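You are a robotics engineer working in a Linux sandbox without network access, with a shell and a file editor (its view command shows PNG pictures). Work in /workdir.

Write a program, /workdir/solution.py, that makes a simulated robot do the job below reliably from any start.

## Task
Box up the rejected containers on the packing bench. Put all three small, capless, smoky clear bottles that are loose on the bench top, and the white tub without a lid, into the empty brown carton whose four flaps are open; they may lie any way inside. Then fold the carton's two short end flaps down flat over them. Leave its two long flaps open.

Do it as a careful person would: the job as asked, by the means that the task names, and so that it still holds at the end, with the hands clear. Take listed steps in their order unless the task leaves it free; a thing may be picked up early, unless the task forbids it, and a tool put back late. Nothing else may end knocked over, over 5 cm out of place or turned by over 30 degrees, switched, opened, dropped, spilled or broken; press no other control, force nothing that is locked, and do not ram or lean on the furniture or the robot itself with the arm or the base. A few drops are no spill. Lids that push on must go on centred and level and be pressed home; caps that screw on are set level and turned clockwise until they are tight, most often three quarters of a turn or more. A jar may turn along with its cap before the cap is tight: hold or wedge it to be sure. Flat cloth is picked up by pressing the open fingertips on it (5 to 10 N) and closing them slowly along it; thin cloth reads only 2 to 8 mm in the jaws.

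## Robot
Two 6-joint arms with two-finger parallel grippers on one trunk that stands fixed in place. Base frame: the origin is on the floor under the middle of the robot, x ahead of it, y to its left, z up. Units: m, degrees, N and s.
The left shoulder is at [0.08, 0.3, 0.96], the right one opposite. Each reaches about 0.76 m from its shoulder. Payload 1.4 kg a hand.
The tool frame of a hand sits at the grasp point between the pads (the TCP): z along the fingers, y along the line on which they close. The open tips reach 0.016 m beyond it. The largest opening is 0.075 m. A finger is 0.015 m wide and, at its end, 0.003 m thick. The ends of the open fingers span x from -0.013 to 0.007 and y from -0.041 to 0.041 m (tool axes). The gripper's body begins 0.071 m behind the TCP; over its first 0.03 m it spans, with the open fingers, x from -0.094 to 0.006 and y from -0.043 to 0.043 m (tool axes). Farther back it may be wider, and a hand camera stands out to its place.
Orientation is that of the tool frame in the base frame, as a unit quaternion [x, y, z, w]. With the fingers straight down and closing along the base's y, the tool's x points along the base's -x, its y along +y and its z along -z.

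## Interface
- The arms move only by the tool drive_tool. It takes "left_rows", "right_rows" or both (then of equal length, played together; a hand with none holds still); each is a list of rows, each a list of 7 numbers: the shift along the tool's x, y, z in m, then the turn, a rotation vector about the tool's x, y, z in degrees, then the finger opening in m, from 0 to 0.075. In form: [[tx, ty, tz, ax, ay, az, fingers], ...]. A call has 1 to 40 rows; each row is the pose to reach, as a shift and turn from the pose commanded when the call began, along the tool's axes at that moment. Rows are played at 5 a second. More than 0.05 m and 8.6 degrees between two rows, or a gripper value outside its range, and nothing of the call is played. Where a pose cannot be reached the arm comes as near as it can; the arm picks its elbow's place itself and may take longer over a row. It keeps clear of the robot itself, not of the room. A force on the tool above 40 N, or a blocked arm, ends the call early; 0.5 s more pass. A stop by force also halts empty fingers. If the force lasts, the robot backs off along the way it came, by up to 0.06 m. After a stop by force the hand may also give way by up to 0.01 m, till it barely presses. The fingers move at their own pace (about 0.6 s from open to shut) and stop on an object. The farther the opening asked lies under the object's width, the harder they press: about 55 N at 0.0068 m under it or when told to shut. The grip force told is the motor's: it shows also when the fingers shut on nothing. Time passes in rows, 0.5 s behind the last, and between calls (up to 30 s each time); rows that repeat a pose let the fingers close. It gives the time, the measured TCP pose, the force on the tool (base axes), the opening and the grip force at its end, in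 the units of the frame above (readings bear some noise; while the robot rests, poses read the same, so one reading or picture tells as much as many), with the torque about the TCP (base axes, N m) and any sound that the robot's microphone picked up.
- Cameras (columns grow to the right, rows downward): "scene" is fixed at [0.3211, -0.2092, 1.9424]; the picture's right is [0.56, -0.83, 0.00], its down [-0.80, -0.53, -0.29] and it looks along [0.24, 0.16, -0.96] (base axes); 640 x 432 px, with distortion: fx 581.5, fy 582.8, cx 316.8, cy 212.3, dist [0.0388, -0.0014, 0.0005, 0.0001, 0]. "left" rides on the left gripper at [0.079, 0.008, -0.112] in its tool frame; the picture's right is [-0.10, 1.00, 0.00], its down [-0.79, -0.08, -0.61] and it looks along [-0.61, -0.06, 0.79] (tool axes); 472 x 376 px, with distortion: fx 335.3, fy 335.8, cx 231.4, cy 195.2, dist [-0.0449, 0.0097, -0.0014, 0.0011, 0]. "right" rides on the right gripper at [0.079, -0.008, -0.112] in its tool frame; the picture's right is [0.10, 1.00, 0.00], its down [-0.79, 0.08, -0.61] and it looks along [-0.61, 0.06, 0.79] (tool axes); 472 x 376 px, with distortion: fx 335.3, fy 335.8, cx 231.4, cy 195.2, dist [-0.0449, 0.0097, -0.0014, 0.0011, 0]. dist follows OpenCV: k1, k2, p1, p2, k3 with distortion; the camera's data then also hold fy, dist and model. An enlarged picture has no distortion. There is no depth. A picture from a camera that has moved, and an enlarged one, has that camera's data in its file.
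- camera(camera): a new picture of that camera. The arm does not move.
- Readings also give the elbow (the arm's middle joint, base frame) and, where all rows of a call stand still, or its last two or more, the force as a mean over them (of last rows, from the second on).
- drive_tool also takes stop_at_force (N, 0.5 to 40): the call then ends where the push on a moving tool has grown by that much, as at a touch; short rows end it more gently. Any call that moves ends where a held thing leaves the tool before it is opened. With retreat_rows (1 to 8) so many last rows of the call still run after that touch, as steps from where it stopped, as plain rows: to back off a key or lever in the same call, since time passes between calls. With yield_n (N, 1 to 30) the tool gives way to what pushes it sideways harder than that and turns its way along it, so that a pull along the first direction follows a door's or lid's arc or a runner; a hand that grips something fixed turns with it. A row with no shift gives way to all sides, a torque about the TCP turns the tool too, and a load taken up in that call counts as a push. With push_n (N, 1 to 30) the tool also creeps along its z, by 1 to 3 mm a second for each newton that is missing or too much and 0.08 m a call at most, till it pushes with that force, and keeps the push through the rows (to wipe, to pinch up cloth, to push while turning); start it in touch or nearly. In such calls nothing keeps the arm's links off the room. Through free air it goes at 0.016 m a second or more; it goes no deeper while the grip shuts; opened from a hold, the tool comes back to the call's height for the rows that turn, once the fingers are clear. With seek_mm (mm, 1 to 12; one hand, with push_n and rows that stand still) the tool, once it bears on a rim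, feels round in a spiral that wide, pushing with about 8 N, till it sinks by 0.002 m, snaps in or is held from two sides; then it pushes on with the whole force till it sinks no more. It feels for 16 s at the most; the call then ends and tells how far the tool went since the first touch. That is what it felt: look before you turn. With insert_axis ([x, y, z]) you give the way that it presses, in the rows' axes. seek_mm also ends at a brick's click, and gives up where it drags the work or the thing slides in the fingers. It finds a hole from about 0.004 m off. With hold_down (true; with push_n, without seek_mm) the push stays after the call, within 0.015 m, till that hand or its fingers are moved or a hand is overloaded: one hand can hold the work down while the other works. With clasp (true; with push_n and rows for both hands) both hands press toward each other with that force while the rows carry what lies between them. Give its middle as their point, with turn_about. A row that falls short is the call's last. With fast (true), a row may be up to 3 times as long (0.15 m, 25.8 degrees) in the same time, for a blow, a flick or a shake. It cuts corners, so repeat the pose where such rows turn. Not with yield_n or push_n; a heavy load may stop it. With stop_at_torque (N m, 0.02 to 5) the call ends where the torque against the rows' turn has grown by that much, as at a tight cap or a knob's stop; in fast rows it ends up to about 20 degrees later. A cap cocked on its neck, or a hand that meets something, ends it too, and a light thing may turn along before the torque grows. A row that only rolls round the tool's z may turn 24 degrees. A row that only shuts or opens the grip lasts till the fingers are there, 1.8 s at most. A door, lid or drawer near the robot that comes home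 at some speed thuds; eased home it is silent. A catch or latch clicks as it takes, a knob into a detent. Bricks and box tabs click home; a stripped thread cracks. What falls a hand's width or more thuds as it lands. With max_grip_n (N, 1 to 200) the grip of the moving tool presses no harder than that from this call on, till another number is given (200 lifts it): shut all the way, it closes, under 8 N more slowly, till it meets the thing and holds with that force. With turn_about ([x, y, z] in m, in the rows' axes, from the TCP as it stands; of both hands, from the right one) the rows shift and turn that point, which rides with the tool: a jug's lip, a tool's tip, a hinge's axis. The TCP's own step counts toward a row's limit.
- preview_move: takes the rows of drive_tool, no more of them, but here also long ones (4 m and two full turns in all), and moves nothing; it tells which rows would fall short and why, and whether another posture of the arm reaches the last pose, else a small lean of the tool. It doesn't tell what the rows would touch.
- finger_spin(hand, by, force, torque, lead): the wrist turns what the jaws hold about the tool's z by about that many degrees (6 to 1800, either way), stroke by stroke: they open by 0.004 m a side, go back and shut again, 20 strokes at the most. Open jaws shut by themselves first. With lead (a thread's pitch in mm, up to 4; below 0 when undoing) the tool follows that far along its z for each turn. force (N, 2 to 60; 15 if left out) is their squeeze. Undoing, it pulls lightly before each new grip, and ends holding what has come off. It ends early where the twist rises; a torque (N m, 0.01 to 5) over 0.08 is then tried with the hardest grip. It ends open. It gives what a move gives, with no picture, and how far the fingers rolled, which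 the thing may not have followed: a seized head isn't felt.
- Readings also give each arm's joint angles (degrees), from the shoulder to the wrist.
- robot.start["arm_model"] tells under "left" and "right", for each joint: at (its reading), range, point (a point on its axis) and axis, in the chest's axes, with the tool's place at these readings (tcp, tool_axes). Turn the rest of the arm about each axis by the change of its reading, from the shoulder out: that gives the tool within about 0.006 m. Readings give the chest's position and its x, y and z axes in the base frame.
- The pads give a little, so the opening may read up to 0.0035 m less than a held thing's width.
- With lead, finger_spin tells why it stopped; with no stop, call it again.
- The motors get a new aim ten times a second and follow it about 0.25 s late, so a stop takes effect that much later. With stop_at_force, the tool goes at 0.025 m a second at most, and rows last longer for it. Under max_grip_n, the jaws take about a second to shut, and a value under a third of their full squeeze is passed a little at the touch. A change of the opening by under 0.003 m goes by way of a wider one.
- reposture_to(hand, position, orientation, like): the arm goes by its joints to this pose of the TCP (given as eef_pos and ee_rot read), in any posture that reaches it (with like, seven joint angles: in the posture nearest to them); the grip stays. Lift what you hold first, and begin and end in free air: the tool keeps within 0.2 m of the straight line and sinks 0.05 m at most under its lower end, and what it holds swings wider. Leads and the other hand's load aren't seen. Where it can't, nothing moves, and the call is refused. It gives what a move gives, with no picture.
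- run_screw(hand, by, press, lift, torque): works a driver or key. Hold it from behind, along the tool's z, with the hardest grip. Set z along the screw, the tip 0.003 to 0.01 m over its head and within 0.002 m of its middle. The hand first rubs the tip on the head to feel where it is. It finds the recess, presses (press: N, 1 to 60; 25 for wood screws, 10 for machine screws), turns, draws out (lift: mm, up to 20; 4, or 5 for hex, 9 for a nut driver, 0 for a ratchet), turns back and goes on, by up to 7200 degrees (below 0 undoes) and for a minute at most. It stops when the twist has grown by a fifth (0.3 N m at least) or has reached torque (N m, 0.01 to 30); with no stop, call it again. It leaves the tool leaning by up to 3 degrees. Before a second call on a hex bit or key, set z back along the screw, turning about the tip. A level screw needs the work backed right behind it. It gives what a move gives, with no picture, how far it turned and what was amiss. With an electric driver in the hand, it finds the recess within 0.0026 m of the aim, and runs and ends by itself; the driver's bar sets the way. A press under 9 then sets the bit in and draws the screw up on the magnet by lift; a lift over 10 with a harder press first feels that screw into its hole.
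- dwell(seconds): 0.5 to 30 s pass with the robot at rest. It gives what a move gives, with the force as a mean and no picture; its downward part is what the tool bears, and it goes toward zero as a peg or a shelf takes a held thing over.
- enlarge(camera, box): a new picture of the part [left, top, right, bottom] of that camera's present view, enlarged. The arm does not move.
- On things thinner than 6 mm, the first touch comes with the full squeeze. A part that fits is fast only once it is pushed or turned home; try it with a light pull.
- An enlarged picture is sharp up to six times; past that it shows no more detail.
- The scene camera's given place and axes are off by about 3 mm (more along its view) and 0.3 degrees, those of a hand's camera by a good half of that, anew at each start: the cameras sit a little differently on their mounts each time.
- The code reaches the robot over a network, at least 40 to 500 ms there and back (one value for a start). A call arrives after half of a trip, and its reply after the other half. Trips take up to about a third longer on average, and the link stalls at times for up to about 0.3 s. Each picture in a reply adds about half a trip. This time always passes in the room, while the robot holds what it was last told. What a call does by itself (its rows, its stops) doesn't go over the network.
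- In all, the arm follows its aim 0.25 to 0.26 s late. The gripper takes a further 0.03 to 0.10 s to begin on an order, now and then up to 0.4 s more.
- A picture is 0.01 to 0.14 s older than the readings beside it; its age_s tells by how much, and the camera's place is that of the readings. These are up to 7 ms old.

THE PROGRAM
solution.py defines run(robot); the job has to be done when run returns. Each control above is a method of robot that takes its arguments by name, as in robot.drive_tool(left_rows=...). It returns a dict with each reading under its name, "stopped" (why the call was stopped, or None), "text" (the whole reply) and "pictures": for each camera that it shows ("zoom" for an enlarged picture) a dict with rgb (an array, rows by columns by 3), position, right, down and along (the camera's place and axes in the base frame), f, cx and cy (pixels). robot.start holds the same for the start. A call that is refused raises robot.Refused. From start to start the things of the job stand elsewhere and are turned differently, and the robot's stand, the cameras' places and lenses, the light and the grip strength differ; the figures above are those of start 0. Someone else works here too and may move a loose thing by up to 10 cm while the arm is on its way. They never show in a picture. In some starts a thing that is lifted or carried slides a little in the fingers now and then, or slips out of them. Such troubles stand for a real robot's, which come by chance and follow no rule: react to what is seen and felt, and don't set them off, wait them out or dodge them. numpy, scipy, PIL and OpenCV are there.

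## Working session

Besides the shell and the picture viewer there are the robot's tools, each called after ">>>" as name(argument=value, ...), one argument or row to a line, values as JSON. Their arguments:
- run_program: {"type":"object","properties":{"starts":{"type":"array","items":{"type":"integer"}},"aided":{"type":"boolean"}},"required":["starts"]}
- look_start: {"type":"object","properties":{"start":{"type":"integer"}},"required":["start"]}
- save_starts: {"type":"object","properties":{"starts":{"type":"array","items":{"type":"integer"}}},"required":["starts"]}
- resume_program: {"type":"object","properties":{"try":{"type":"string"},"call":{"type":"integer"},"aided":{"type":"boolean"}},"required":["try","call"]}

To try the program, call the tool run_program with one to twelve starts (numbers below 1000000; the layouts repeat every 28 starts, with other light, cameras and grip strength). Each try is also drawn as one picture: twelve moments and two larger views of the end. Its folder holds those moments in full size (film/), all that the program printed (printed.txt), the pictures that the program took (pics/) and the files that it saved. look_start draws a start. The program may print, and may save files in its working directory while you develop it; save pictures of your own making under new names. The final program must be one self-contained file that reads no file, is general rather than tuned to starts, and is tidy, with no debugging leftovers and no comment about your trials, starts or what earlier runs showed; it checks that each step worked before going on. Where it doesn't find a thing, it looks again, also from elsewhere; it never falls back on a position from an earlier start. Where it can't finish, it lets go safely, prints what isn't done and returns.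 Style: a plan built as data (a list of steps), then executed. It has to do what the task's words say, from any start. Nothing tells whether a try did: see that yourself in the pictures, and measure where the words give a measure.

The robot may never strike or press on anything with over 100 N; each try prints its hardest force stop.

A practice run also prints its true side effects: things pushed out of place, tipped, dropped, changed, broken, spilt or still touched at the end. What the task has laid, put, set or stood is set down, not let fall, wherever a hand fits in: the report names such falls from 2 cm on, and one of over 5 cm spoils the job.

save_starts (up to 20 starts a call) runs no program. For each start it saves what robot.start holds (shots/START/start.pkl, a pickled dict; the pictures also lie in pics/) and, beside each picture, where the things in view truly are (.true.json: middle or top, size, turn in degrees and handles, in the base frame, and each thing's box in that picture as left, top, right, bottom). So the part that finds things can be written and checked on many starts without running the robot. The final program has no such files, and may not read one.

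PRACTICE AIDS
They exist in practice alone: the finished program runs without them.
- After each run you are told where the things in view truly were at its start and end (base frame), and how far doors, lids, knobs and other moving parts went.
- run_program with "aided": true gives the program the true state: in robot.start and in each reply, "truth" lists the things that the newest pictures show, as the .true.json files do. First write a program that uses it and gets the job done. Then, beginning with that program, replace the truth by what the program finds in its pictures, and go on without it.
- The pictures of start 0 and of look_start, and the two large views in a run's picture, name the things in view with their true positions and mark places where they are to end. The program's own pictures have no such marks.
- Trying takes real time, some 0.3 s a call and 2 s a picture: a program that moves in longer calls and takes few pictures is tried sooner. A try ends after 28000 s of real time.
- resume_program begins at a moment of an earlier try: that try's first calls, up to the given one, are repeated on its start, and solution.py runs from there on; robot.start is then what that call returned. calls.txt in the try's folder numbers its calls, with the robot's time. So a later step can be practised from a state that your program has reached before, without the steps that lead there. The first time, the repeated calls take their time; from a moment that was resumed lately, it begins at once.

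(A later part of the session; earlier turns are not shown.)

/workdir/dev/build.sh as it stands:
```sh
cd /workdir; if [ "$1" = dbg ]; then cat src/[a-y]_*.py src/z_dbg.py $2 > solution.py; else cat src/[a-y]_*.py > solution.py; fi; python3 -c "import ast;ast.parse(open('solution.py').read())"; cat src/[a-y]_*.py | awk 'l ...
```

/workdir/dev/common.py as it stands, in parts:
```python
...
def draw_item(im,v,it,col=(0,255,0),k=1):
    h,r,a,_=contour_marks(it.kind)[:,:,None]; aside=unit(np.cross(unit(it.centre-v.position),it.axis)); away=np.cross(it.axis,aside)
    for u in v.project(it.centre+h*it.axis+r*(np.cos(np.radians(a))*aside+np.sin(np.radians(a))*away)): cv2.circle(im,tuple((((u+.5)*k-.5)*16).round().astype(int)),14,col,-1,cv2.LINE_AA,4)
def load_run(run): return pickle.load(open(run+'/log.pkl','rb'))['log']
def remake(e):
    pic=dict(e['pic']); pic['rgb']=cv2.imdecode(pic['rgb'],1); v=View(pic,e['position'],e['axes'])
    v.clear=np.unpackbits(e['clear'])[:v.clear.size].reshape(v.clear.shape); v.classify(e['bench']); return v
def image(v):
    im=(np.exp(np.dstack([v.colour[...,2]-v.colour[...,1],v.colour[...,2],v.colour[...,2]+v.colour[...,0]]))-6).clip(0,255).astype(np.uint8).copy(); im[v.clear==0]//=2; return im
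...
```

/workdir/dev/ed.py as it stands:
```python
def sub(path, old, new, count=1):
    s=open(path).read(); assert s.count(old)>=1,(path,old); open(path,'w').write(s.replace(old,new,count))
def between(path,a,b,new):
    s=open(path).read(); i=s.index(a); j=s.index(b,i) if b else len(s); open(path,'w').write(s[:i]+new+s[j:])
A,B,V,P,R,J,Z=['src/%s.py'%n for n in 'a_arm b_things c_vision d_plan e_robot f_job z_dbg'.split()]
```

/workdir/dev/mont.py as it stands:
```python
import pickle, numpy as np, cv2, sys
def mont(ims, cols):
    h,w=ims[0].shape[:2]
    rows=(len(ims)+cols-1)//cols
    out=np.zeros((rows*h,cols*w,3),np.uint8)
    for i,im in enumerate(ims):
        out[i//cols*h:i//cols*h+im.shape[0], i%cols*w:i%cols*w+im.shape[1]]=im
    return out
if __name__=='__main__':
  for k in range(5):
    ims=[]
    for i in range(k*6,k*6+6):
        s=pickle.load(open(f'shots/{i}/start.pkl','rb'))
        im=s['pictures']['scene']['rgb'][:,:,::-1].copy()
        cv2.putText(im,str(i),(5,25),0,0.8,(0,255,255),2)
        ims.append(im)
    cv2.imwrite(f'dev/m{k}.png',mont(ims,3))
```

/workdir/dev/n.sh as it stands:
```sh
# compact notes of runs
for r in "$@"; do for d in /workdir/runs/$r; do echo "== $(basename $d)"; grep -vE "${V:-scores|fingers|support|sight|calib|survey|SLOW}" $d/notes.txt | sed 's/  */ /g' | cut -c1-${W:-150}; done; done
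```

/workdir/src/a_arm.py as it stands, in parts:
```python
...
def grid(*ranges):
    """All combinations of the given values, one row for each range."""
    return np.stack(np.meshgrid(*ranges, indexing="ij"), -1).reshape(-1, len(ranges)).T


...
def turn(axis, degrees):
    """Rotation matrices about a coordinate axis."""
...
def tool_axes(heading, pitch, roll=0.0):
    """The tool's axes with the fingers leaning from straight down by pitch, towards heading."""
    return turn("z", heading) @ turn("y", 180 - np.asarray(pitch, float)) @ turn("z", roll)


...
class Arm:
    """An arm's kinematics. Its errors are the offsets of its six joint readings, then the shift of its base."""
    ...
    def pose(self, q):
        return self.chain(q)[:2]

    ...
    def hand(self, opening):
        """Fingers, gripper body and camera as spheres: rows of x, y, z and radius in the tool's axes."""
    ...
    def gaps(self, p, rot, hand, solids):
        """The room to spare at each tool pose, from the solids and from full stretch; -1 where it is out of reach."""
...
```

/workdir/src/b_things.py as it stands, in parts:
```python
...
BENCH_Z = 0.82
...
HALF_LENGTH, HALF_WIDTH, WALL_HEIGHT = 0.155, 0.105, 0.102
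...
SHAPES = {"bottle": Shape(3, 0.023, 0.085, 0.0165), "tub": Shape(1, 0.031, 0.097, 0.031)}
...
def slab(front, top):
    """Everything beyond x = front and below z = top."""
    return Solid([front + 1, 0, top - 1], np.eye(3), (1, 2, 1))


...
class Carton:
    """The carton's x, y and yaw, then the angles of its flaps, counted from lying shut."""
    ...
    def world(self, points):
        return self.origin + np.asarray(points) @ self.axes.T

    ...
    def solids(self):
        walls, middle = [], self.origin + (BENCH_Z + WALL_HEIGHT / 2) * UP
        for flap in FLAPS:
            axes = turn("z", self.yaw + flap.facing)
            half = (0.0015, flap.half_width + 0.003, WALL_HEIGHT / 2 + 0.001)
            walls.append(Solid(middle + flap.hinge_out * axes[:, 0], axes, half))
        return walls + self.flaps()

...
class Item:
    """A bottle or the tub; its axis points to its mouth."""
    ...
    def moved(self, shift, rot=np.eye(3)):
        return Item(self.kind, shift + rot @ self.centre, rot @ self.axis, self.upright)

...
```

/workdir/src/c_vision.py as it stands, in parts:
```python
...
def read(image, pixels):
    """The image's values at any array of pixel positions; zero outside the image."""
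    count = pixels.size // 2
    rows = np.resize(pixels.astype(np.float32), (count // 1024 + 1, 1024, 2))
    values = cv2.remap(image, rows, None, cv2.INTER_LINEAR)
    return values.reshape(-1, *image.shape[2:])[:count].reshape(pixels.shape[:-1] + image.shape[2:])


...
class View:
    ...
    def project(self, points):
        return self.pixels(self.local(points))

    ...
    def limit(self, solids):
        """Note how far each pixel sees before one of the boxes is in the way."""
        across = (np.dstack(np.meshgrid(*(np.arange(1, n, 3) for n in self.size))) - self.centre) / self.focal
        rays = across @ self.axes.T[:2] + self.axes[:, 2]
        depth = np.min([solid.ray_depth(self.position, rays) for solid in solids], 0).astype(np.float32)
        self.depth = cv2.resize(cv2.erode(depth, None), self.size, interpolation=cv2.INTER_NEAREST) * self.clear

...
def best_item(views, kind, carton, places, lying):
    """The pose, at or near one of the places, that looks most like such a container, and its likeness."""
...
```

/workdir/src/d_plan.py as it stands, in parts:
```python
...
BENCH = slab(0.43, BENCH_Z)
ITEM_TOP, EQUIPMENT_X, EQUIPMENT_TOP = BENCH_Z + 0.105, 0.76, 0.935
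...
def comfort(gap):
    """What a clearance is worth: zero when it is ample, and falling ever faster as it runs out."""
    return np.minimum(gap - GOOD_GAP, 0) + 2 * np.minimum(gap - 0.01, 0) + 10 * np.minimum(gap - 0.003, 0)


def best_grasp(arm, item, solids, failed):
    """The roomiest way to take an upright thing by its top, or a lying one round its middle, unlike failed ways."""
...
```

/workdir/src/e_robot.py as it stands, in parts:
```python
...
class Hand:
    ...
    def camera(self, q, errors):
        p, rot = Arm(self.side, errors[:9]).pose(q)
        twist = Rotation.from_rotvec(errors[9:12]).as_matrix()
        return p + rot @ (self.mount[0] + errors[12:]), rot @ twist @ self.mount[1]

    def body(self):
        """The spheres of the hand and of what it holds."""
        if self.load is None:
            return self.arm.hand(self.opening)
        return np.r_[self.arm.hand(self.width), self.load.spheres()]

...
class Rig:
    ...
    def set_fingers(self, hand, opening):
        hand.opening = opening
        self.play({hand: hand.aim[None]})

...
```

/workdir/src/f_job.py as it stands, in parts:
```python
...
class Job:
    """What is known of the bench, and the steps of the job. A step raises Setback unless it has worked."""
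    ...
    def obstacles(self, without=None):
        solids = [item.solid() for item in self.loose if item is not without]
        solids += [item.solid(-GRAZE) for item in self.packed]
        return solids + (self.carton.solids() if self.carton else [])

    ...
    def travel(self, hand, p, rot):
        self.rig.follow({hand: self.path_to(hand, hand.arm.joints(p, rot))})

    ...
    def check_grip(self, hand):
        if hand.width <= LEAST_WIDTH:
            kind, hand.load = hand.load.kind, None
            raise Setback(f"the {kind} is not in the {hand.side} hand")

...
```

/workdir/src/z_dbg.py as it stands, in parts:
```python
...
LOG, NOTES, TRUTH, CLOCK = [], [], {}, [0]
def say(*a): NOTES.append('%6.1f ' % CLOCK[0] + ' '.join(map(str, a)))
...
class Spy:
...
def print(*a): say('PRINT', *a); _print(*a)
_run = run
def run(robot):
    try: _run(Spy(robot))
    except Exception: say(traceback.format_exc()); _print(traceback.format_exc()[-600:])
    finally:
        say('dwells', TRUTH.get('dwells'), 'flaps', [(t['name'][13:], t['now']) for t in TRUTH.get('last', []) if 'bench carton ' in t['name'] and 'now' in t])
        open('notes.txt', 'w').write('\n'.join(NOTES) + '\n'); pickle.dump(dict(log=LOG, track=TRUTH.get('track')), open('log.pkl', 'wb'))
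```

```bash
cd /workdir; sh dev/build.sh dbg; grep -n "the held thing left" -B1 -A3 runs/021_start116/calls.txt | cut -c1-160; awk '$0~/15[0-9]\./' runs/021_start116/calls.txt | cut -c1-100 | head; cat > dev/l1.py <<'E'
exec(open('dev/common.py').read())
c=Carton([0.6,0,0,102,102,107,107]); arm=Arm('right')
for kind in SHAPES:
  r=SHAPES[kind].radius; h=SHAPES[kind].length/2
  for x in (0.52,0.6,0.68):
    print(kind,x)
    for gap in (0.002,0.01,0.025,0.05,0.1):
        row=[]
        for hd in range(0,180,22):
            ax=turn('z',hd)[:,0]; y=-(HALF_LENGTH+gap+abs(ax[1])*h+abs(ax[0])*r)
            g=best_grasp(arm,Item(kind,[x,y,BENCH_Z+r],ax,False),c.solids()+[slab(max(EQUIPMENT_X,x+0.06),EQUIPMENT_TOP)],[])
            row.append('%6.0f'%(g.score*1e3))
        print('  gap %3.0f'%(gap*1e3),*row)
print(comfort(-0.015)*1e3,comfort(0)*1e3)
E
OMP_NUM_THREADS=1 python3 dev/l1.py
```

```text
1232
72 151.1 s drive_tool
73 156.1 s drive_tool
74 157.8 s dwell
75 158.6 s reposture_to
bottle 0.52
  gap   2   -116    -51    -14     -4     -4     -7    -39   -107   -125
  gap  10   -116    -26     -9     -1     -3     -7    -23    -45   -122
  gap  25    -72    -15     -6     -1     -1     -7     -4    -16    -75
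  gap  50     -9     -3     -1     -1     -1     -6     -2     -3     -7
  gap 100      0     -1     -1     -1     -1     -1     -1     -1     -1
bottle 0.6
  gap   2   -214   -100    -39    -12    -11    -14   -170   -129   -211
  gap  10   -138    -91    -20    -11     -5    -16   -122   -123   -124
  gap  25   -107    -25     -9     -1     -6    -14    -52    -38   -114
  gap  50    -12     -3     -1     -1     -5    -12     -9     -8    -11
  gap 100      0     -1     -1     -2     -6     -5     -3     -1     -1
bottle 0.68
  gap   2   -214   -100    -84   -103   -103   -273   -233   -129   -211
  gap  10   -138    -91    -47    -31    -82   -186   -224   -125   -124
  gap  25   -107    -32     -9    -15    -28   -179   -120    -38   -114
  gap  50    -12     -3     -1     -6    -13   -160    -18     -8    -11
  gap 100      0     -1     -1     -6    -13    -13     -6     -1     -1
tub 0.52
  gap   2   -103    -26     -7     -1     -3     -8     -9    -22   -109
  gap  10    -97    -16     -2     -1     -3     -8     -6    -16    -59
  gap  25    -18     -7     -1     -1     -1     -7     -4     -6    -16
  gap  50     -4     -1     -1     -1     -1     -5     -1     -2     -4
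  gap 100      0     -1     -1     -1     -1     -0     -1     -1     -1
tub 0.6
  gap   2   -111    -28    -12     -5     -6    -12    -30    -39   -109
  gap  10    -97    -17     -8     -1     -7    -12    -19    -23    -59
  gap  25    -21     -7     -2     -1     -6    -12    -11     -8    -19
  gap  50     -5     -1     -1     -1     -4     -8     -6     -4     -5
  gap 100      0     -1     -1     -2     -4     -3     -2     -1     -1
tub 0.68
  gap   2   -111    -32    -15    -15    -25    -25    -62    -39   -109
  gap  10    -97    -17    -11     -8    -17    -19    -30    -25    -59
  gap  25    -21     -7     -2     -3    -11    -18    -17    -15    -19
  gap  50     -6     -1     -1     -6    -11    -18    -12     -7     -5
  gap 100      0     -1     -1     -6    -13    -13     -6     -1     -1
-267.0 -72.0
```

```bash
cd /workdir; cat > dev/inj_tilt.py <<'E'


# practice only: let the tub and one bottle go tilted over the bench, to exercise the recovery
_place = Job.place
def place(self, hand, waiting):
    key = 'injected' + hand.load.kind
    if TRUTH.get(key): return _place(self, hand, waiting)
    TRUTH[key] = True
    rng = np.random.default_rng(int(abs(self.rig.overview.position[0]) * 1e6) + len(key))
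    p, rot = hand.pose(); s = hand.arm.sign
    for _ in range(500):
        q = self.carton.world([rng.uniform(-0.03, 0.07), s * rng.uniform(0.22, 0.32), rng.uniform(0.93, 0.97)])
        r = tool_axes(rng.uniform(-40, 40), 58, rng.choice([-40, 40]))
        if hand.arm.gaps(q[None], r[None], hand.body(), self.obstacles() + [BENCH])[0] > 0.012: break
    else: return _place(self, hand, waiting)
    self.travel(hand, q, r)
    say('INJECT at', hand.load.moved(*hand.pose()).centre * 1e3)
    self.rig.set_fingers(hand, 0.075); self.rig.set_fingers(hand, 0.0)
    self.check_grip(hand)
Job.place = place
E
sh dev/build.sh dbg
```

```text
1232
```

>>> resume_program(
  try="021_start116",
  call=75,
  aided=true,
)

```text
start 116: the program ran to its end; ended at 159 s after 0 calls; force stops 0; side effects: none; picture: runs/022_start116/film.png
truly, at the start (base frame, m): retained sample bottle middle [0.71, -0.247, 0.862], turned -91.0 degrees; bench carton middle [0.632, -0.008, 0.871], turned -87.0 degrees; retained sample bottle middle [0.634, 0.294, 0.862], turned -96.0 degrees; cracked bottle middle [0.555, -0.377, 0.862], turned 142.0 degrees; small tub middle [0.655, 0.421, 0.869], turned 158.0 degrees; bench carton first short flap middle [0.64, -0.17, 0.968], turned to 100.0 degrees (shut 0.0, open 115.0); bench carton second short flap middle [0.623, 0.156, 0.968], turned to 103.0 degrees (shut 0.0, open 115.0); bench carton second long flap middle [0.512, -0.014, 0.972], turned to 109.0 degrees (shut 0.0, open 115.0); tool drawer middle [0.674, -0.4, 0.695], slid to 0.0 (shut 0.0, open 0.36)
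truly, at the end (base frame, m): retained sample bottle middle [0.71, -0.247, 0.862], turned -91.0 degrees; bench carton middle [0.632, -0.008, 0.871], turned -87.0 degrees; retained sample bottle middle [0.612, -0.066, 0.868], turned -171.0 degrees; cracked bottle middle [0.602, -0.238, 0.842], turned -161.0 degrees; small tub middle [0.702, 0.0, 0.875], turned 113.0 degrees; bench carton first short flap middle [0.641, -0.17, 0.968], turned to 100.0 degrees (shut 0.0, open 115.0); bench carton second short flap middle [0.624, 0.156, 0.968], turned to 103.0 degrees (shut 0.0, open 115.0); bench carton first long flap middle [0.749, -0.002, 0.973], turned to 106.0 degrees (shut 0.0, open 115.0); bench carton second long flap middle [0.513, -0.014, 0.972], turned to 109.0 degrees (shut 0.0, open 115.0); rubber stamp middle [0.87, -0.52, 0.859], turned -100.0 degrees; tool drawer middle [0.674, -0.4, 0.695], slid to 0.0 (shut 0.0, open 0.36); scale tare button middle [0.814, 0.028, 0.852], slid to -0.0 (shut 0.0, open 0.005)
truly, parts that move: bench carton first short flap turns from 0 (shut) to 115 (open) degrees: 100 at the start, 100 to 100 on the way, 100 at the end; bench carton second short flap turns from 0 (shut) to 115 (open) degrees: 103 at the start, 103 to 103 on the way, 103 at the end; bench carton second long flap turns from 0 (shut) to 115 (open) degrees: 109 at the start, 109 to 109 on the way, 109 at the end; tool drawer slides from 0 (shut) to 360 (open) mm: 0 at the start, 0 to 0 on the way, 0 at the end; bench carton first long flap turns from 0 (shut) to 115 (open) degrees: 106 at the start, 106 to 106 on the way, 106 at the end; scale tare button slides from 0 (shut) to 5 (open) mm: -0 at the start, -0 to -0 on the way, -0 at the end; packed carton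 first long flap turns from 0 (shut) to 115 (open) degrees: 3.7 at the start, 3.7 to 3.7 on the way, 3.7 at the end; packed carton second short flap turns from 0 (shut) to 115 (open) degrees: -0 at the start, -0 to -0 on the way, -0 at the end
, robot): _Job(self, robot); JOB.append(self)
                           ~~~~^^^^^^^^^^^^^
  File "solution.py", line 962, in __init__
    self.rig = Rig(robot)
               ~~~^^^^^^^
  File "solution.py", line 846, in __init__
    self.hands = {side: Hand(side, robot.start) for side in SIDES}
                        ~~~~^^^^^^^^^^^^^^^^^^^
  File "solution.py", line 790, in __init__
    (p, rot), (position, axes) = self.nominal.pose(self.q), camera_pose(start["pictures"][side])
                                                                        ~~~~~~~~~~~~~~~~~^^^^^^
KeyError: 'left'
```

```bash
cd /workdir; cat > /tmp/e.py <<'E'
exec(open('dev/ed.py').read())
sub(Z,"""    try: _run(Spy(robot))""","""    spy = Spy(robot)
    if len(robot.start.get('pictures') or {}) < 3:
        spy.start = dict(robot.start, pictures={c: robot.camera(camera=c)['pictures'][c] for c in ('scene', 'left', 'right')})
    try: _run(spy)""")
E
python3 /tmp/e.py; sh dev/build.sh dbg
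```

```text
1232
```

>>> resume_program(
  try="021_start116",
  call=75,
  aided=true,
)

```text
start 116: the program ran to its end; ended at 348 s after 83 calls; force stops 0; side effects: none; picture: runs/023_start116/film.png
truly, at the start (base frame, m): retained sample bottle middle [0.71, -0.247, 0.862], turned -91.0 degrees; bench carton middle [0.632, -0.008, 0.871], turned -87.0 degrees; retained sample bottle middle [0.634, 0.294, 0.862], turned -96.0 degrees; cracked bottle middle [0.555, -0.377, 0.862], turned 142.0 degrees; small tub middle [0.655, 0.421, 0.869], turned 158.0 degrees; bench carton first short flap middle [0.64, -0.17, 0.968], turned to 100.0 degrees (shut 0.0, open 115.0); bench carton second short flap middle [0.623, 0.156, 0.968], turned to 103.0 degrees (shut 0.0, open 115.0); bench carton second long flap middle [0.512, -0.014, 0.972], turned to 109.0 degrees (shut 0.0, open 115.0); tool drawer middle [0.674, -0.4, 0.695], slid to 0.0 (shut 0.0, open 0.36)
truly, at the end (base frame, m): retained sample bottle middle [0.688, -0.064, 0.868], turned -106.0 degrees; bench carton middle [0.632, -0.008, 0.871], turned -87.0 degrees; retained sample bottle middle [0.612, -0.066, 0.868], turned -171.0 degrees; cracked bottle middle [0.619, -0.133, 0.848], turned 105.0 degrees; small tub middle [0.702, 0.0, 0.875], turned 113.0 degrees; bench carton first short flap middle [0.638, -0.112, 0.92], turned to -0.0 degrees (shut 0.0, open 115.0); bench carton second short flap middle [0.627, 0.096, 0.92], turned to -0.0 degrees (shut 0.0, open 115.0)
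truly, parts that move: bench carton first short flap turns from 0 (shut) to 115 (open) degrees: 100 at the start, -0 to 102.4 on the way, -0 at the end; bench carton second short flap turns from 0 (shut) to 115 (open) degrees: 103 at the start, -0 to 103 on the way, -0 at the end; bench carton second long flap turns from 0 (shut) to 115 (open) degrees: 109 at the start, 109 to 109.2 on the way, 109.2 at the end; tool drawer slides from 0 (shut) to 360 (open) mm: 0 at the start, 0 to 0 on the way, 0 at the end; bench carton first long flap turns from 0 (shut) to 115 (open) degrees: 106 at the start, 106 to 106.2 on the way, 106.2 at the end; scale tare button slides from 0 (shut) to 5 (open) mm: -0 at the start, -0 to -0 on the way, -0 at the end; packed carton first long flap turns from 0 (shut) to 115 (open) degrees: 3.7 at the start, 3.7 to 3.7 on the way, 3.7 at the end; packed carton second short flap turns from 0 (shut) to 115 (open) degrees: -0 at the start, -0 to -0 on the way, -0 at the end
pack container 4 of 4: a move ended early: stopped in row 10 (right hand): the held thing left the tool; the commanded pose is now the measured one
The containers are in the carton and its short flaps are down.
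```

```bash
cd /workdir; V='support|calib|SLOW' W=200 sh dev/n.sh '023_*'; sh dev/build.sh dbg dev/inj_tilt.py
```

```text
== 023_start116
 166.0 carton now [632. -8.6 3. 102. 99.2 108. 105.5]
 212.9 scores b0.71 b~0.69 b0.66 b~0.69 b0.56 b~0.69 t0.59
 212.9 survey carton [632. -8.6] 3.0 e [-0. -0.6] loose b[709, -243]e[-1, 4, 0] b~[604, -240]e[2, -2, 1] tilt90 packed b[612, -69]e[0, -3, 0] t[702, -2]e[0, -2, -1]
 212.9 grasp right b[709, -243]e[-1, 4, 0] 35/62 score -2
 221.7 sight [ 2. -1.5 2.9] 0.56
 224.0 sight [0.1 0.1 0.9] 0.52
 229.0 fingers 0.0 0.033
 247.9 fingers 0.051 0.0508
 247.9 released at [ 60.4 -58.8 876.1] tilt 9 27/59
 259.8 scores b0.74 b~0.69 b0.72 b~0.69 b0.56 b~0.69 t0.59
 259.8 survey carton [632. -8.6] 3.0 e [-0. -0.6] loose b~[604, -240]e[2, -2, 1] tilt90 packed b[689, -66]e[1, -2, 0] b[612, -69]e[0, -3, 0] t[702, -1]e[0, -1, -1]
 259.8 grasp right b~[604, -240]e[2, -2, 1] tilt90 70/50 score -13
 267.5 sight [-3.5 -2.2 4.1] 0.61
 270.4 sight [-0.5 1.9 -1.3] 0.62
 275.4 fingers 0.0 0.0502
 286.0 STOP drive_tool stopped in row 10 (right hand): the held thing left the tool; the commanded pose is now the measured one ['heard: thud']
 288.4 PRINT pack container 4 of 4: a move ended early: stopped in row 10 (right hand): the held thing left the tool; the commanded pose is now the measured one
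 294.9 scores b0.74 b~0.63 b0.72 b~0.63 b0.44 b~0.63 t0.59
 294.9 survey carton [632. -8.6] 3.0 e [-0. -0.6] loose packed b[689, -66]e[1, -2, 0] b[611, -70]e[-1, -4, 0] b~[619, -134]e[0, -1, 1] tilt90 t[702, -1]e[0, -1, -1]
 318.3 track right [ 7.8 2.8 15.8] [ 0. -0.9 -0.3 -2. 0.2 -0.1]
 348.1 flap angle 1
 348.1 flap angle 1
 348.1 PRINT The containers are in the carton and its short flaps are down.
 348.1 dwells 3 flaps [('first short flap', -0.0), ('second short flap', -0.0), ('second long flap', 109.2), ('first long flap', 106.2)]
1232
```

>>> run_program(
  starts=[113,121,124,125,126],
  aided=true,
)

```text
start 113: the program ran to its end; ended at 712 s after 277 calls; force stops 0; side effects: none; picture: runs/024_start113/film.png
truly, at the start (base frame, m): retained sample bottle middle [0.673, -0.311, 0.862], turned -89.0 degrees; bench carton middle [0.558, 0.034, 0.871], turned 90.0 degrees; retained sample bottle middle [0.595, 0.298, 0.862], turned -33.0 degrees; cracked bottle middle [0.705, -0.43, 0.862], turned 113.0 degrees; small tub middle [0.671, 0.391, 0.869], turned 38.0 degrees; bench carton first short flap middle [0.557, 0.196, 0.968], turned to 100.0 degrees (shut 0.0, open 115.0); bench carton second short flap middle [0.559, -0.13, 0.968], turned to 103.0 degrees (shut 0.0, open 115.0); bench carton first long flap middle [0.441, 0.033, 0.973], turned to 106.0 degrees (shut 0.0, open 115.0); tool drawer middle [0.624, -0.45, 0.695], slid to 0.0 (shut 0.0, open 0.36); bench carton second long flap middle [0.678, 0.035, 0.972], turned to 109.0 degrees (shut 0.0, open 115.0); packed carton first long flap middle [0.817, 0.418, 0.928], turned to 3.7 degrees (shut 0.0, open 115.0)
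truly, at the end (base frame, m): retained sample bottle middle [0.545, 0.13, 0.868], turned -8.0 degrees; bench carton middle [0.558, 0.034, 0.871], turned 90.0 degrees; retained sample bottle middle [0.561, -0.044, 0.848], turned -163.0 degrees; cracked bottle middle [0.547, 0.058, 0.868], turned -168.0 degrees; small tub middle [0.638, 0.439, 0.85], turned -20.0 degrees; bench carton first short flap middle [0.557, 0.196, 0.968], turned to 100.0 degrees (shut 0.0, open 115.0); bench carton second short flap middle [0.559, -0.13, 0.968], turned to 103.0 degrees (shut 0.0, open 115.0); bench carton first long flap middle [0.441, 0.033, 0.973], turned to 106.0 degrees (shut 0.0, open 115.0)
truly, parts that move: bench carton first short flap turns from 0 (shut) to 115 (open) degrees: 100 at the start, 100 to 100 on the way, 100 at the end; bench carton second short flap turns from 0 (shut) to 115 (open) degrees: 103 at the start, 103 to 103 on the way, 103 at the end; bench carton first long flap turns from 0 (shut) to 115 (open) degrees: 106 at the start, 106 to 106 on the way, 106 at the end; tool drawer slides from 0 (shut) to 360 (open) mm: 0 at the start, 0 to 0 on the way, 0 at the end; bench carton second long flap turns from 0 (shut) to 115 (open) degrees: 109 at the start, 109 to 109 on the way, 109 at the end; packed carton first long flap turns from 0 (shut) to 115 (open) degrees: 3.7 at the start, 3.7 to 3.7 on the way, 3.7 at the end; packed carton second short flap turns from 0 (shut) to 115 (open) degrees: -0 at the start, -0 to -0 on the way, -0 at the end; packed carton first short flap turns from 0 (shut) to 115 (open) degrees: -0 at the start, -0 to -0 on the way, -0 at the end
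pack container 1 of 4: the bottle is not in the left hand
pack container 3 of 4: the tub is not in the left hand
pack container 4 of 4: no further container is in sight and within reach
pack container 4 of 4: no further container is in sight and within reach
pack container 4 of 4: no further container is in sight and within reach
pack container 4 of 4: no further container is in sight and within reach
pack container 4 of 4: no further container is in sight and within reach
pack container 4 of 4: no further container is in sight and within reach
Not done: pack container 4 of 4; fold the short flaps

start 121: the program ran to its end; ended at 984 s after 336 calls; force stops 0; side effects: none; picture: runs/024_start121/film.png
truly, at the start (base frame, m): retained sample bottle middle [0.517, -0.311, 0.862], turned 94.0 degrees; bench carton middle [0.596, 0.013, 0.871], turned 86.0 degrees; retained sample bottle middle [0.693, 0.241, 0.862], turned 157.0 degrees; cracked bottle middle [0.585, -0.392, 0.862], turned -162.0 degrees; small tub middle [0.625, 0.398, 0.869], turned 177.0 degrees; bench carton first short flap middle [0.606, 0.174, 0.968], turned to 100.0 degrees (shut 0.0, open 115.0); bench carton second short flap middle [0.586, -0.151, 0.968], turned to 103.0 degrees (shut 0.0, open 115.0); bench carton first long flap middle [0.479, 0.02, 0.973], turned to 106.0 degrees (shut 0.0, open 115.0); tool drawer middle [0.624, -0.4, 0.695], slid to 0.0 (shut 0.0, open 0.36); bench carton second long flap middle [0.715, 0.006, 0.972], turned to 109.0 degrees (shut 0.0, open 115.0)
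truly, at the end (base frame, m): retained sample bottle middle [0.608, 0.004, 0.848], turned -40.0 degrees; bench carton middle [0.596, 0.013, 0.871], turned 86.0 degrees; retained sample bottle middle [0.601, -0.068, 0.868], turned 132.0 degrees; cracked bottle middle [0.588, 0.094, 0.868], turned -85.0 degrees; small tub middle [0.6, 0.308, 0.85], turned -168.0 degrees; bench carton first short flap middle [0.606, 0.175, 0.968], turned to 100.0 degrees (shut 0.0, open 115.0); bench carton second short flap middle [0.586, -0.151, 0.968], turned to 103.0 degrees (shut 0.0, open 115.0); bench carton first long flap middle [0.479, 0.02, 0.973], turned to 106.0 degrees (shut 0.0, open 115.0)
truly, parts that move: bench carton first short flap turns from 0 (shut) to 115 (open) degrees: 100 at the start, 100 to 100 on the way, 100 at the end; bench carton second short flap turns from 0 (shut) to 115 (open) degrees: 103 at the start, 103 to 103 on the way, 103 at the end; bench carton first long flap turns from 0 (shut) to 115 (open) degrees: 106 at the start, 106 to 106 on the way, 106 at the end; tool drawer slides from 0 (shut) to 360 (open) mm: 0 at the start, 0 to 0 on the way, 0 at the end; bench carton second long flap turns from 0 (shut) to 115 (open) degrees: 109 at the start, 109 to 109 on the way, 109 at the end; scale tare button slides from 0 (shut) to 5 (open) mm: -0 at the start, -0 to -0 on the way, -0 at the end; packed carton first long flap turns from 0 (shut) to 115 (open) degrees: 3.7 at the start, 3.7 to 3.7 on the way, 3.7 at the end; packed carton second short flap turns from 0 (shut) to 115 (open) degrees: -0 at the start, -0 to -0 on the way, -0 at the end
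pack container 1 of 4: the tub is not in the left hand
pack container 1 of 4: the bottle is not in the right hand
pack container 4 of 4: no further container is in sight and within reach
pack container 4 of 4: no further container is in sight and within reach
pack container 4 of 4: no further container is in sight and within reach
pack container 4 of 4: no further container is in sight and within reach
pack container 4 of 4: no further container is in sight and within reach
pack container 4 of 4: no further container is in sight and within reach
Not done: pack container 4 of 4; fold the short flaps

start 124: the program ran to its end; ended at 866 s after 312 calls; force stops 0; side effects: none; picture: runs/024_start124/film.png
truly, at the start (base frame, m): retained sample bottle middle [0.597, -0.269, 0.862], turned 63.0 degrees; bench carton middle [0.604, -0.028, 0.871], turned 95.0 degrees; retained sample bottle middle [0.57, 0.22, 0.862], turned -172.0 degrees; cracked bottle middle [0.625, -0.432, 0.862], turned -106.0 degrees; small tub middle [0.511, 0.369, 0.869], turned 98.0 degrees; bench carton first short flap middle [0.591, 0.133, 0.968], turned to 100.0 degrees (shut 0.0, open 115.0); bench carton second short flap middle [0.617, -0.192, 0.968], turned to 103.0 degrees (shut 0.0, open 115.0); bench carton first long flap middle [0.487, -0.037, 0.973], turned to 106.0 degrees (shut 0.0, open 115.0); tool drawer middle [0.624, -0.4, 0.695], slid to 0.0 (shut 0.0, open 0.36); bench carton second long flap middle [0.723, -0.018, 0.972], turned to 109.0 degrees (shut 0.0, open 115.0)
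truly, at the end (base frame, m): retained sample bottle middle [0.59, -0.004, 0.868], turned 109.0 degrees; bench carton middle [0.604, -0.028, 0.871], turned 95.0 degrees; retained sample bottle middle [0.607, -0.053, 0.868], turned -119.0 degrees; cracked bottle middle [0.612, 0.057, 0.868], turned -32.0 degrees; small tub middle [0.693, 0.306, 0.85], turned -118.0 degrees; bench carton first short flap middle [0.591, 0.133, 0.968], turned to 100.0 degrees (shut 0.0, open 115.0); bench carton second short flap middle [0.617, -0.192, 0.968], turned to 103.0 degrees (shut 0.0, open 115.0); bench carton first long flap middle [0.487, -0.038, 0.973], turned to 106.0 degrees (shut 0.0, open 115.0)
truly, parts that move: bench carton first short flap turns from 0 (shut) to 115 (open) degrees: 100 at the start, 100 to 100 on the way, 100 at the end; bench carton second short flap turns from 0 (shut) to 115 (open) degrees: 103 at the start, 103 to 103 on the way, 103 at the end; bench carton first long flap turns from 0 (shut) to 115 (open) degrees: 106 at the start, 106 to 106 on the way, 106 at the end; tool drawer slides from 0 (shut) to 360 (open) mm: 0 at the start, 0 to 0 on the way, 0 at the end; bench carton second long flap turns from 0 (shut) to 115 (open) degrees: 109 at the start, 109 to 109 on the way, 109 at the end; scale tare button slides from 0 (shut) to 5 (open) mm: -0 at the start, -0 to -0 on the way, -0 at the end; packed carton first long flap turns from 0 (shut) to 115 (open) degrees: 3.7 at the start, 3.7 to 3.7 on the way, 3.7 at the end; packed carton second short flap turns from 0 (shut) to 115 (open) degrees: -0 at the start, -0 to -0 on the way, -0 at the end
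pack container 1 of 4: the bottle is not in the left hand
pack container 1 of 4: the tub is not in the left hand
pack container 4 of 4: no further container is in sight and within reach
pack container 4 of 4: no further container is in sight and within reach
pack container 4 of 4: no further container is in sight and within reach
pack container 4 of 4: no further container is in sight and within reach
pack container 4 of 4: no further container is in sight and within reach
pack container 4 of 4: no further container is in sight and within reach
Not done: pack container 4 of 4; fold the short flaps

start 125: the program ran to its end; ended at 943 s after 355 calls; force stops 0; side effects: carton side2 was changed; picture: runs/024_start125/film.png
truly, at the start (base frame, m): retained sample bottle middle [0.612, -0.322, 0.862], turned -17.0 degrees; bench carton middle [0.65, 0.0, 0.871], turned -90.0 degrees; retained sample bottle middle [0.761, 0.338, 0.862], turned -123.0 degrees; cracked bottle middle [0.717, -0.269, 0.862], turned -16.0 degrees; small tub middle [0.629, 0.244, 0.869], turned -68.0 degrees; bench carton first short flap middle [0.65, -0.162, 0.968], turned to 100.0 degrees (shut 0.0, open 115.0); bench carton second short flap middle [0.65, 0.164, 0.968], turned to 103.0 degrees (shut 0.0, open 115.0); bench carton second long flap middle [0.53, 0.0, 0.972], turned to 109.0 degrees (shut 0.0, open 115.0); tool drawer middle [0.674, -0.4, 0.695], slid to 0.0 (shut 0.0, open 0.36)
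truly, at the end (base frame, m): retained sample bottle middle [0.64, 0.025, 0.848], turned 151.0 degrees; bench carton middle [0.65, 0.0, 0.871], turned -90.0 degrees; retained sample bottle middle [0.712, 0.08, 0.868], turned -145.0 degrees; cracked bottle middle [0.709, -0.065, 0.868], turned -1.0 degrees; small tub middle [0.686, 0.308, 0.85], turned -9.0 degrees; bench carton first short flap middle [0.65, -0.162, 0.968], turned to 100.0 degrees (shut 0.0, open 115.0); bench carton second short flap middle [0.65, 0.164, 0.968], turned to 103.0 degrees (shut 0.0, open 115.0)
truly, parts that move: bench carton first short flap turns from 0 (shut) to 115 (open) degrees: 100 at the start, 100 to 100 on the way, 100 at the end; bench carton second short flap turns from 0 (shut) to 115 (open) degrees: 103 at the start, 103 to 103 on the way, 103 at the end; bench carton second long flap turns from 0 (shut) to 115 (open) degrees: 109 at the start, 109 to 118.8 on the way, 118.8 at the end; tool drawer slides from 0 (shut) to 360 (open) mm: 0 at the start, 0 to 0 on the way, 0 at the end; bench carton first long flap turns from 0 (shut) to 115 (open) degrees: 106 at the start, 106 to 106 on the way, 106 at the end; packed carton first long flap turns from 0 (shut) to 115 (open) degrees: 3.7 at the start, 3.7 to 3.7 on the way, 3.7 at the end; packed carton second short flap turns from 0 (shut) to 115 (open) degrees: -0 at the start, -0 to -0 on the way, -0 at the end; print button slides from 0 (shut) to 5 (open) mm: -0 at the start, -0 to -0 on the way, -0 at the end
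pack container 1 of 4: the bottle is not in the right hand
pack container 3 of 4: the tub is not in the left hand
pack container 3 of 4: the bottle is no longer where it was
pack container 3 of 4: the bottle is no longer where it was
pack container 3 of 4: the bottle is no longer where it was
pack container 4 of 4: no further container is in sight and within reach
pack container 4 of 4: no further container is in sight and within reach
pack container 4 of 4: no further container is in sight and within reach
pack container 4 of 4: no further container is in sight and within reach
pack container 4 of 4: no further container is in sight and within reach
pack container 4 of 4: no further container is in sight and within reach
Not done: pack container 4 of 4; fold the short flaps

start 126: the program ran to its end; ended at 1101 s after 367 calls; force stops 0; side effects: none; picture: runs/024_start126/film.png
truly, at the start (base frame, m): retained sample bottle middle [0.64, -0.433, 0.862], turned -100.0 degrees; bench carton middle [0.587, -0.025, 0.871], turned 86.0 degrees; retained sample bottle middle [0.547, 0.187, 0.862], turned 114.0 degrees; cracked bottle middle [0.541, -0.321, 0.862], turned 46.0 degrees; small tub middle [0.564, 0.428, 0.869], turned -163.0 degrees; bench carton first short flap middle [0.597, 0.136, 0.968], turned to 100.0 degrees (shut 0.0, open 115.0); bench carton second short flap middle [0.576, -0.189, 0.968], turned to 103.0 degrees (shut 0.0, open 115.0); bench carton first long flap middle [0.47, -0.017, 0.973], turned to 106.0 degrees (shut 0.0, open 115.0); tool drawer middle [0.624, -0.45, 0.695], slid to 0.0 (shut 0.0, open 0.36); packed carton first long flap middle [0.817, 0.418, 0.928], turned to 3.7 degrees (shut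 0.0, open 115.0)
truly, at the end (base frame, m): retained sample bottle middle [0.633, 0.036, 0.868], turned -67.0 degrees; bench carton middle [0.587, -0.025, 0.871], turned 86.0 degrees; retained sample bottle middle [0.589, -0.073, 0.868], turned 122.0 degrees; cracked bottle middle [0.578, -0.003, 0.848], turned 155.0 degrees; small tub middle [0.602, 0.292, 0.85], turned -132.0 degrees; bench carton first short flap middle [0.597, 0.136, 0.968], turned to 100.0 degrees (shut 0.0, open 115.0); bench carton second short flap middle [0.576, -0.189, 0.968], turned to 103.0 degrees (shut 0.0, open 115.0); bench carton first long flap middle [0.47, -0.017, 0.973], turned to 106.0 degrees (shut 0.0, open 115.0)
truly, parts that move: bench carton first short flap turns from 0 (shut) to 115 (open) degrees: 100 at the start, 100 to 100 on the way, 100 at the end; bench carton second short flap turns from 0 (shut) to 115 (open) degrees: 103 at the start, 103 to 103 on the way, 103 at the end; bench carton first long flap turns from 0 (shut) to 115 (open) degrees: 106 at the start, 106 to 106 on the way, 106 at the end; tool drawer slides from 0 (shut) to 360 (open) mm: 0 at the start, 0 to 0 on the way, 0 at the end; packed carton first long flap turns from 0 (shut) to 115 (open) degrees: 3.7 at the start, 3.7 to 3.7 on the way, 3.7 at the end; bench carton second long flap turns from 0 (shut) to 115 (open) degrees: 109 at the start, 109 to 109.1 on the way, 109.1 at the end; packed carton second short flap turns from 0 (shut) to 115 (open) degrees: -0 at the start, -0 to -0 on the way, -0 at the end; packed carton second long flap turns from 0 (shut) to 115 (open) degrees: 6.7 at the start, 6.7 to 6.7 on the way, 6.7 at the end
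pack container 1 of 4: the tub is not in the left hand
pack container 1 of 4: a move ended early: stopped in row 7 (right hand): the held thing left the tool; the commanded pose is now the measured one
pack container 1 of 4: the bottle is not in the right hand
pack container 3 of 4: a move ended early: stopped in row 27 (right hand): the held thing left the tool; the commanded pose is now the measured one
pack container 4 of 4: no further container is in sight and within reach
pack container 4 of 4: no further container is in sight and within reach
pack container 4 of 4: no further container is in sight and within reach
pack container 4 of 4: no further container is in sight and within reach
pack container 4 of 4: no further container is in sight and within reach
pack container 4 of 4: no further container is in sight and within reach
Not done: pack container 4 of 4; fold the short flaps
```

```bash
cd /workdir; V='support|calib|SLOW|fingers' W=190 sh dev/n.sh 024_start125 | head -64; for r in 113 121 124 126; do grep -A9 "the tub is not in" runs/024_start$r/notes.txt | grep -E "scores|survey" | cut -c1-120; done
```

```text
== 024_start125
 4.5 carton now [649.1 4.4 0. 101.7 99.2 108.9 104.3]
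 48.3 scores b0.73 b~0.48 b0.69 b~0.43 b0.66 b~0.40 t0.66
 48.3 survey carton [649.1 4.4] 0.0 e [-0.9 4.4] loose b[714, -261]e[-3, 8, 0] b[609, -314]e[-3, 8, 0] b[760, 342]e[-1, 4, 0] t[628, 249]e[-1, 5, -1] packed
 48.3 grasp right b[609, -314]e[-3, 8, 0] 0/58 score -0
 55.6 sight [ 7.1 -2.7 2.1] 0.51
 57.9 sight [-4. -0.8 0.5] 0.55
 67.4 INJECT at [ 642.6 -296.4 926.5]
 74.5 PRINT pack container 1 of 4: the bottle is not in the right hand
 82.3 scores b0.73 b~0.56 b0.66 b~0.56 b0.47 b~0.56 t0.66
 82.3 survey carton [649.1 4.4] 0.0 e [-0.9 4.4] loose b[714, -261]e[-3, 8, 0] b[760, 342]e[-1, 4, 0] b~[642, -377]e[-2, 6, 1] tilt90 t[628, 249]e[-1, 5, -1] packed
 82.3 grasp right b[714, -261]e[-3, 8, 0] 5/58 score -0
 90.1 sight [ 5.7 -1.7 3.6] 0.57
 92.3 sight [ 0.5 -1.5 0.9] 0.63
 115.8 released at [ 60.1 -59.9 876.4] tilt 8 19/61
 126.7 scores b0.77 b~0.56 b0.66 b~0.56 b0.47 b~0.56 t0.66
 126.7 survey carton [649.1 4.4] 0.0 e [-0.9 4.4] loose b[760, 342]e[-1, 4, 0] b~[642, -377]e[-2, 6, 1] tilt90 t[628, 249]e[-1, 5, -1] packed b[706, -60]e[-3, 5, 0]
 126.7 grasp left b[760, 342]e[-1, 4, 0] 5/66 score -1
 135.1 sight [-7.5 -0.3 3.2] 0.57
 138.0 sight [-4. 2.9 0.8] 0.52
 153.5 carton now [649. 5.2 0. 97.9 99.6 108.9 104.2]
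 165.2 released at [ 62.9 75.2 882. ] tilt 7 -14/61
 175.8 scores b0.77 b~0.56 b0.72 b~0.56 b0.47 b~0.56 t0.68
 175.8 survey carton [649. 5.2] 0.0 e [-1. 5.2] loose b~[642, -377]e[-2, 6, 1] tilt90 t[628, 249]e[-1, 5, -1] packed b[706, -60]e[-3, 5, 0] b[709, 83]e[-3, 3, 0]
 175.8 grasp left t[628, 249]e[-1, 5, -1] -30/62 score -2
 183.1 sight [ 4.5 -5.4 1.5] 0.58
 185.2 sight [ 0.4 -0.3 2. ] 0.39
 194.0 INJECT at [694. 265.5 933.7]
 201.3 PRINT pack container 3 of 4: the tub is not in the left hand
 209.1 scores b0.77 b~0.56 b0.72 b~0.56 b0.47 b~0.56 t0.12 t~0.39
 225.4 scores t0.19 t~0.49
 234.1 scores t0.12 t~0.26
 241.7 scores t0.12 t~0.36
 249.5 scores t0.11 t~0.30
 259.7 scores t0.15 t~0.32
 269.2 scores t0.22 t~0.33
 269.2 survey carton [649. 5.2] 0.0 e [-1. 5.2] loose b~[642, -377]e[-2, 6, 1] tilt90 packed b[706, -60]e[-3, 5, 0] b[709, 83]e[-3, 3, 0]
 269.2 grasp right b~[642, -377]e[-2, 6, 1] tilt90 -60/45 score -6
 275.1 PRINT pack container 3 of 4: the bottle is no longer where it was
 282.6 scores b0.77 b~0.55 b0.72 b~0.55 b0.51 b~0.55 t0.12 t~0.39
 299.1 scores t0.16 t~0.44
 308.4 scores t0.12 t~0.25
 316.2 scores t0.11 t~0.38
 324.0 scores t0.11 t~0.29
 334.0 scores t0.13 t~0.33
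 343.5 scores t0.21 t~0.34
 343.5 survey carton [649. 5.2] 0.0 e [-1. 5.2] loose b[597, -316]e[-9, 19, 20] tilt90 packed b[706, -60]e[-3, 5, 0] b[709, 83]e[-3, 3, 0]
 343.5 grasp right b[597, -316]e[-9, 19, 20] tilt90 0/58 score -0
 348.1 PRINT pack container 3 of 4: the bottle is no longer where it was
 354.8 scores b0.77 b~0.55 b0.71 b~0.55 b0.51 b~0.55 t0.12 t~0.39
 371.4 scores t0.16 t~0.46
 380.0 scores t0.11 t~0.26
 387.4 scores t0.12 t~0.37
 395.1 scores t0.10 t~0.29
 405.3 scores t0.13 t~0.34
 414.7 scores t0.21 t~0.35
 414.7 survey carton [649. 5.2] 0.0 e [-1. 5.2] loose b[597, -316]e[-9, 19, 20] tilt90 packed b[706, -60]e[-3, 5, 0] b[709, 83]e[-3, 3, 0]
 414.7 grasp right b[597, -316]e[-9, 19, 20] tilt90 -20/58 score -1
 419.5 PRINT pack container 3 of 4: the bottle is no longer where it was
 426.2 scores b0.77 b~0.56 b0.71 b~0.56 b0.51 b~0.56 t0.12 t~0.39
 442.0 scores t0.15 t~0.45
 450.4 scores t0.12 t~0.25
 457.7 scores t0.13 t~0.38
 465.0 scores t0.11 t~0.28
 222.8   scores b0.81 b0.81 b0.44 b~0.56 t0.15 t~0.45
 239.1   scores t0.19 t~0.37
 246.8   scores t0.15 t~0.28
 253.1   scores t0.10 t~0.28
 259.3   scores t0.11 t~0.18
 268.3   scores t0.22 t~0.29
 278.7   scores t0.17 t~0.25
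  97.0   scores b0.76 b~0.47 b0.67 b~0.44 b0.51 b~0.31 t0.27 t~0.54
 115.9   scores t0.15 t~0.43
 124.2   scores t0.17 t~0.39
 131.7   scores t0.12 t~0.49
 138.6   scores t0.12 t~0.24
 149.1   scores t0.17 t~0.32
 160.1   scores t0.16 t~0.32
 129.7   scores b0.69 b~0.60 b0.67 b~0.44 b0.63 b~0.20 t0.19 t~0.52
 144.5   scores t0.20 t~0.45
 153.8   scores t0.18 t~0.27
 160.5   scores t0.12 t~0.40
 169.0   scores t0.13 t~0.29
 179.2   scores t0.14 t~0.34
 188.5   scores t0.14 t~0.28
 102.6   scores b0.75 b~0.49 b0.63 b~0.49 b0.57 b~0.37 t0.23 t~0.51
 123.0   scores t0.13 t~0.50
 131.2   scores t0.21 t~0.32
 138.9   scores t0.26 t~0.49
 146.0   scores t0.14 t~0.23
 157.1   scores t0.11 t~0.32
 167.4   scores t0.21 t~0.26
```

```bash
cd /workdir; cat > dev/s12.py <<'E'
exec(open('dev/common.py').read())
# scene and first lookout views of the lying tubs, with the best lying pose near the truth
ims=[]
for run,t in (('113',222.8),('121',97),('124',129.7),('125',209.1),('126',102.6)):
    L=load_run('runs/024_start'+run); sc=[e for e in L if abs(e['t']-t)<2 and e['cam']=='scene']; h=[e for e in L if e['t']>t and e['cam']=='left'][0]
    c=Carton(sc[-1]['carton']); tr=[x for e in sc for x in e['truth'] if 'tub' in x['name']][0]
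    for es in (sc,[h]):
        vs=[remake(e) for e in es]
        for v in vs: v.limit(c.solids())
        it,s=best_item(vs,'tub',c,grid(*[x+np.arange(-2,3)*0.004 for x in tr['centre'][:2]]).T,True)
        v=vs[1] if len(vs)>1 else vs[0]; print(run,es[0]['cam'],(it.centre-tr['centre'])*1e3,it.axis,'%.2f'%s)
        u=v.project(it.centre).astype(int); im=image(v); im2=im.copy(); draw_item(im2,v,it)
        r=60 if len(vs)>1 else 110
        crop=lambda im:cv2.resize(cv2.copyMakeBorder(im,200,200,200,200,0)[u[1]+200-r:u[1]+200+r,u[0]+200-r:u[0]+200+r],(300,300),interpolation=cv2.INTER_CUBIC)
        ims.append((crop(im),crop(im2)))
cv2.imwrite('dev/v.png',np.vstack([np.hstack([ims[2*k+a][b] for k in range(5)]) for a in (0,1) for b in (0,1)]))
E
OMP_NUM_THREADS=1 python3 dev/s12.py
```

```text
113 scene [ 1. -1.  1.] [-0.33 -0.95  0.  ] 0.45
113 left [ 1. -8.  1.] [0.33 0.95 0.  ] 0.37
121 scene [ 0. -4.  1.] [ 0.19 -0.98  0.  ] 0.54
121 left [ 2. -8.  1.] [-0.19  0.98  0.  ] 0.44
124 scene [-1. -1.  1.] [ 0.88 -0.47  0.  ] 0.52
124 left [-2. -3.  1.] [-0.88  0.47  0.  ] 0.45
125 scene [0. 5. 1.] [-0.16 -0.99  0.  ] 0.39
125 left [0. 2. 1.] [0.16 0.99 0.  ] 0.49
126 scene [3. 2. 1.] [-0.68  0.73  0.  ] 0.51
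126 left [ 3. -1.  1.] [-0.68  0.73  0.  ] 0.50
```

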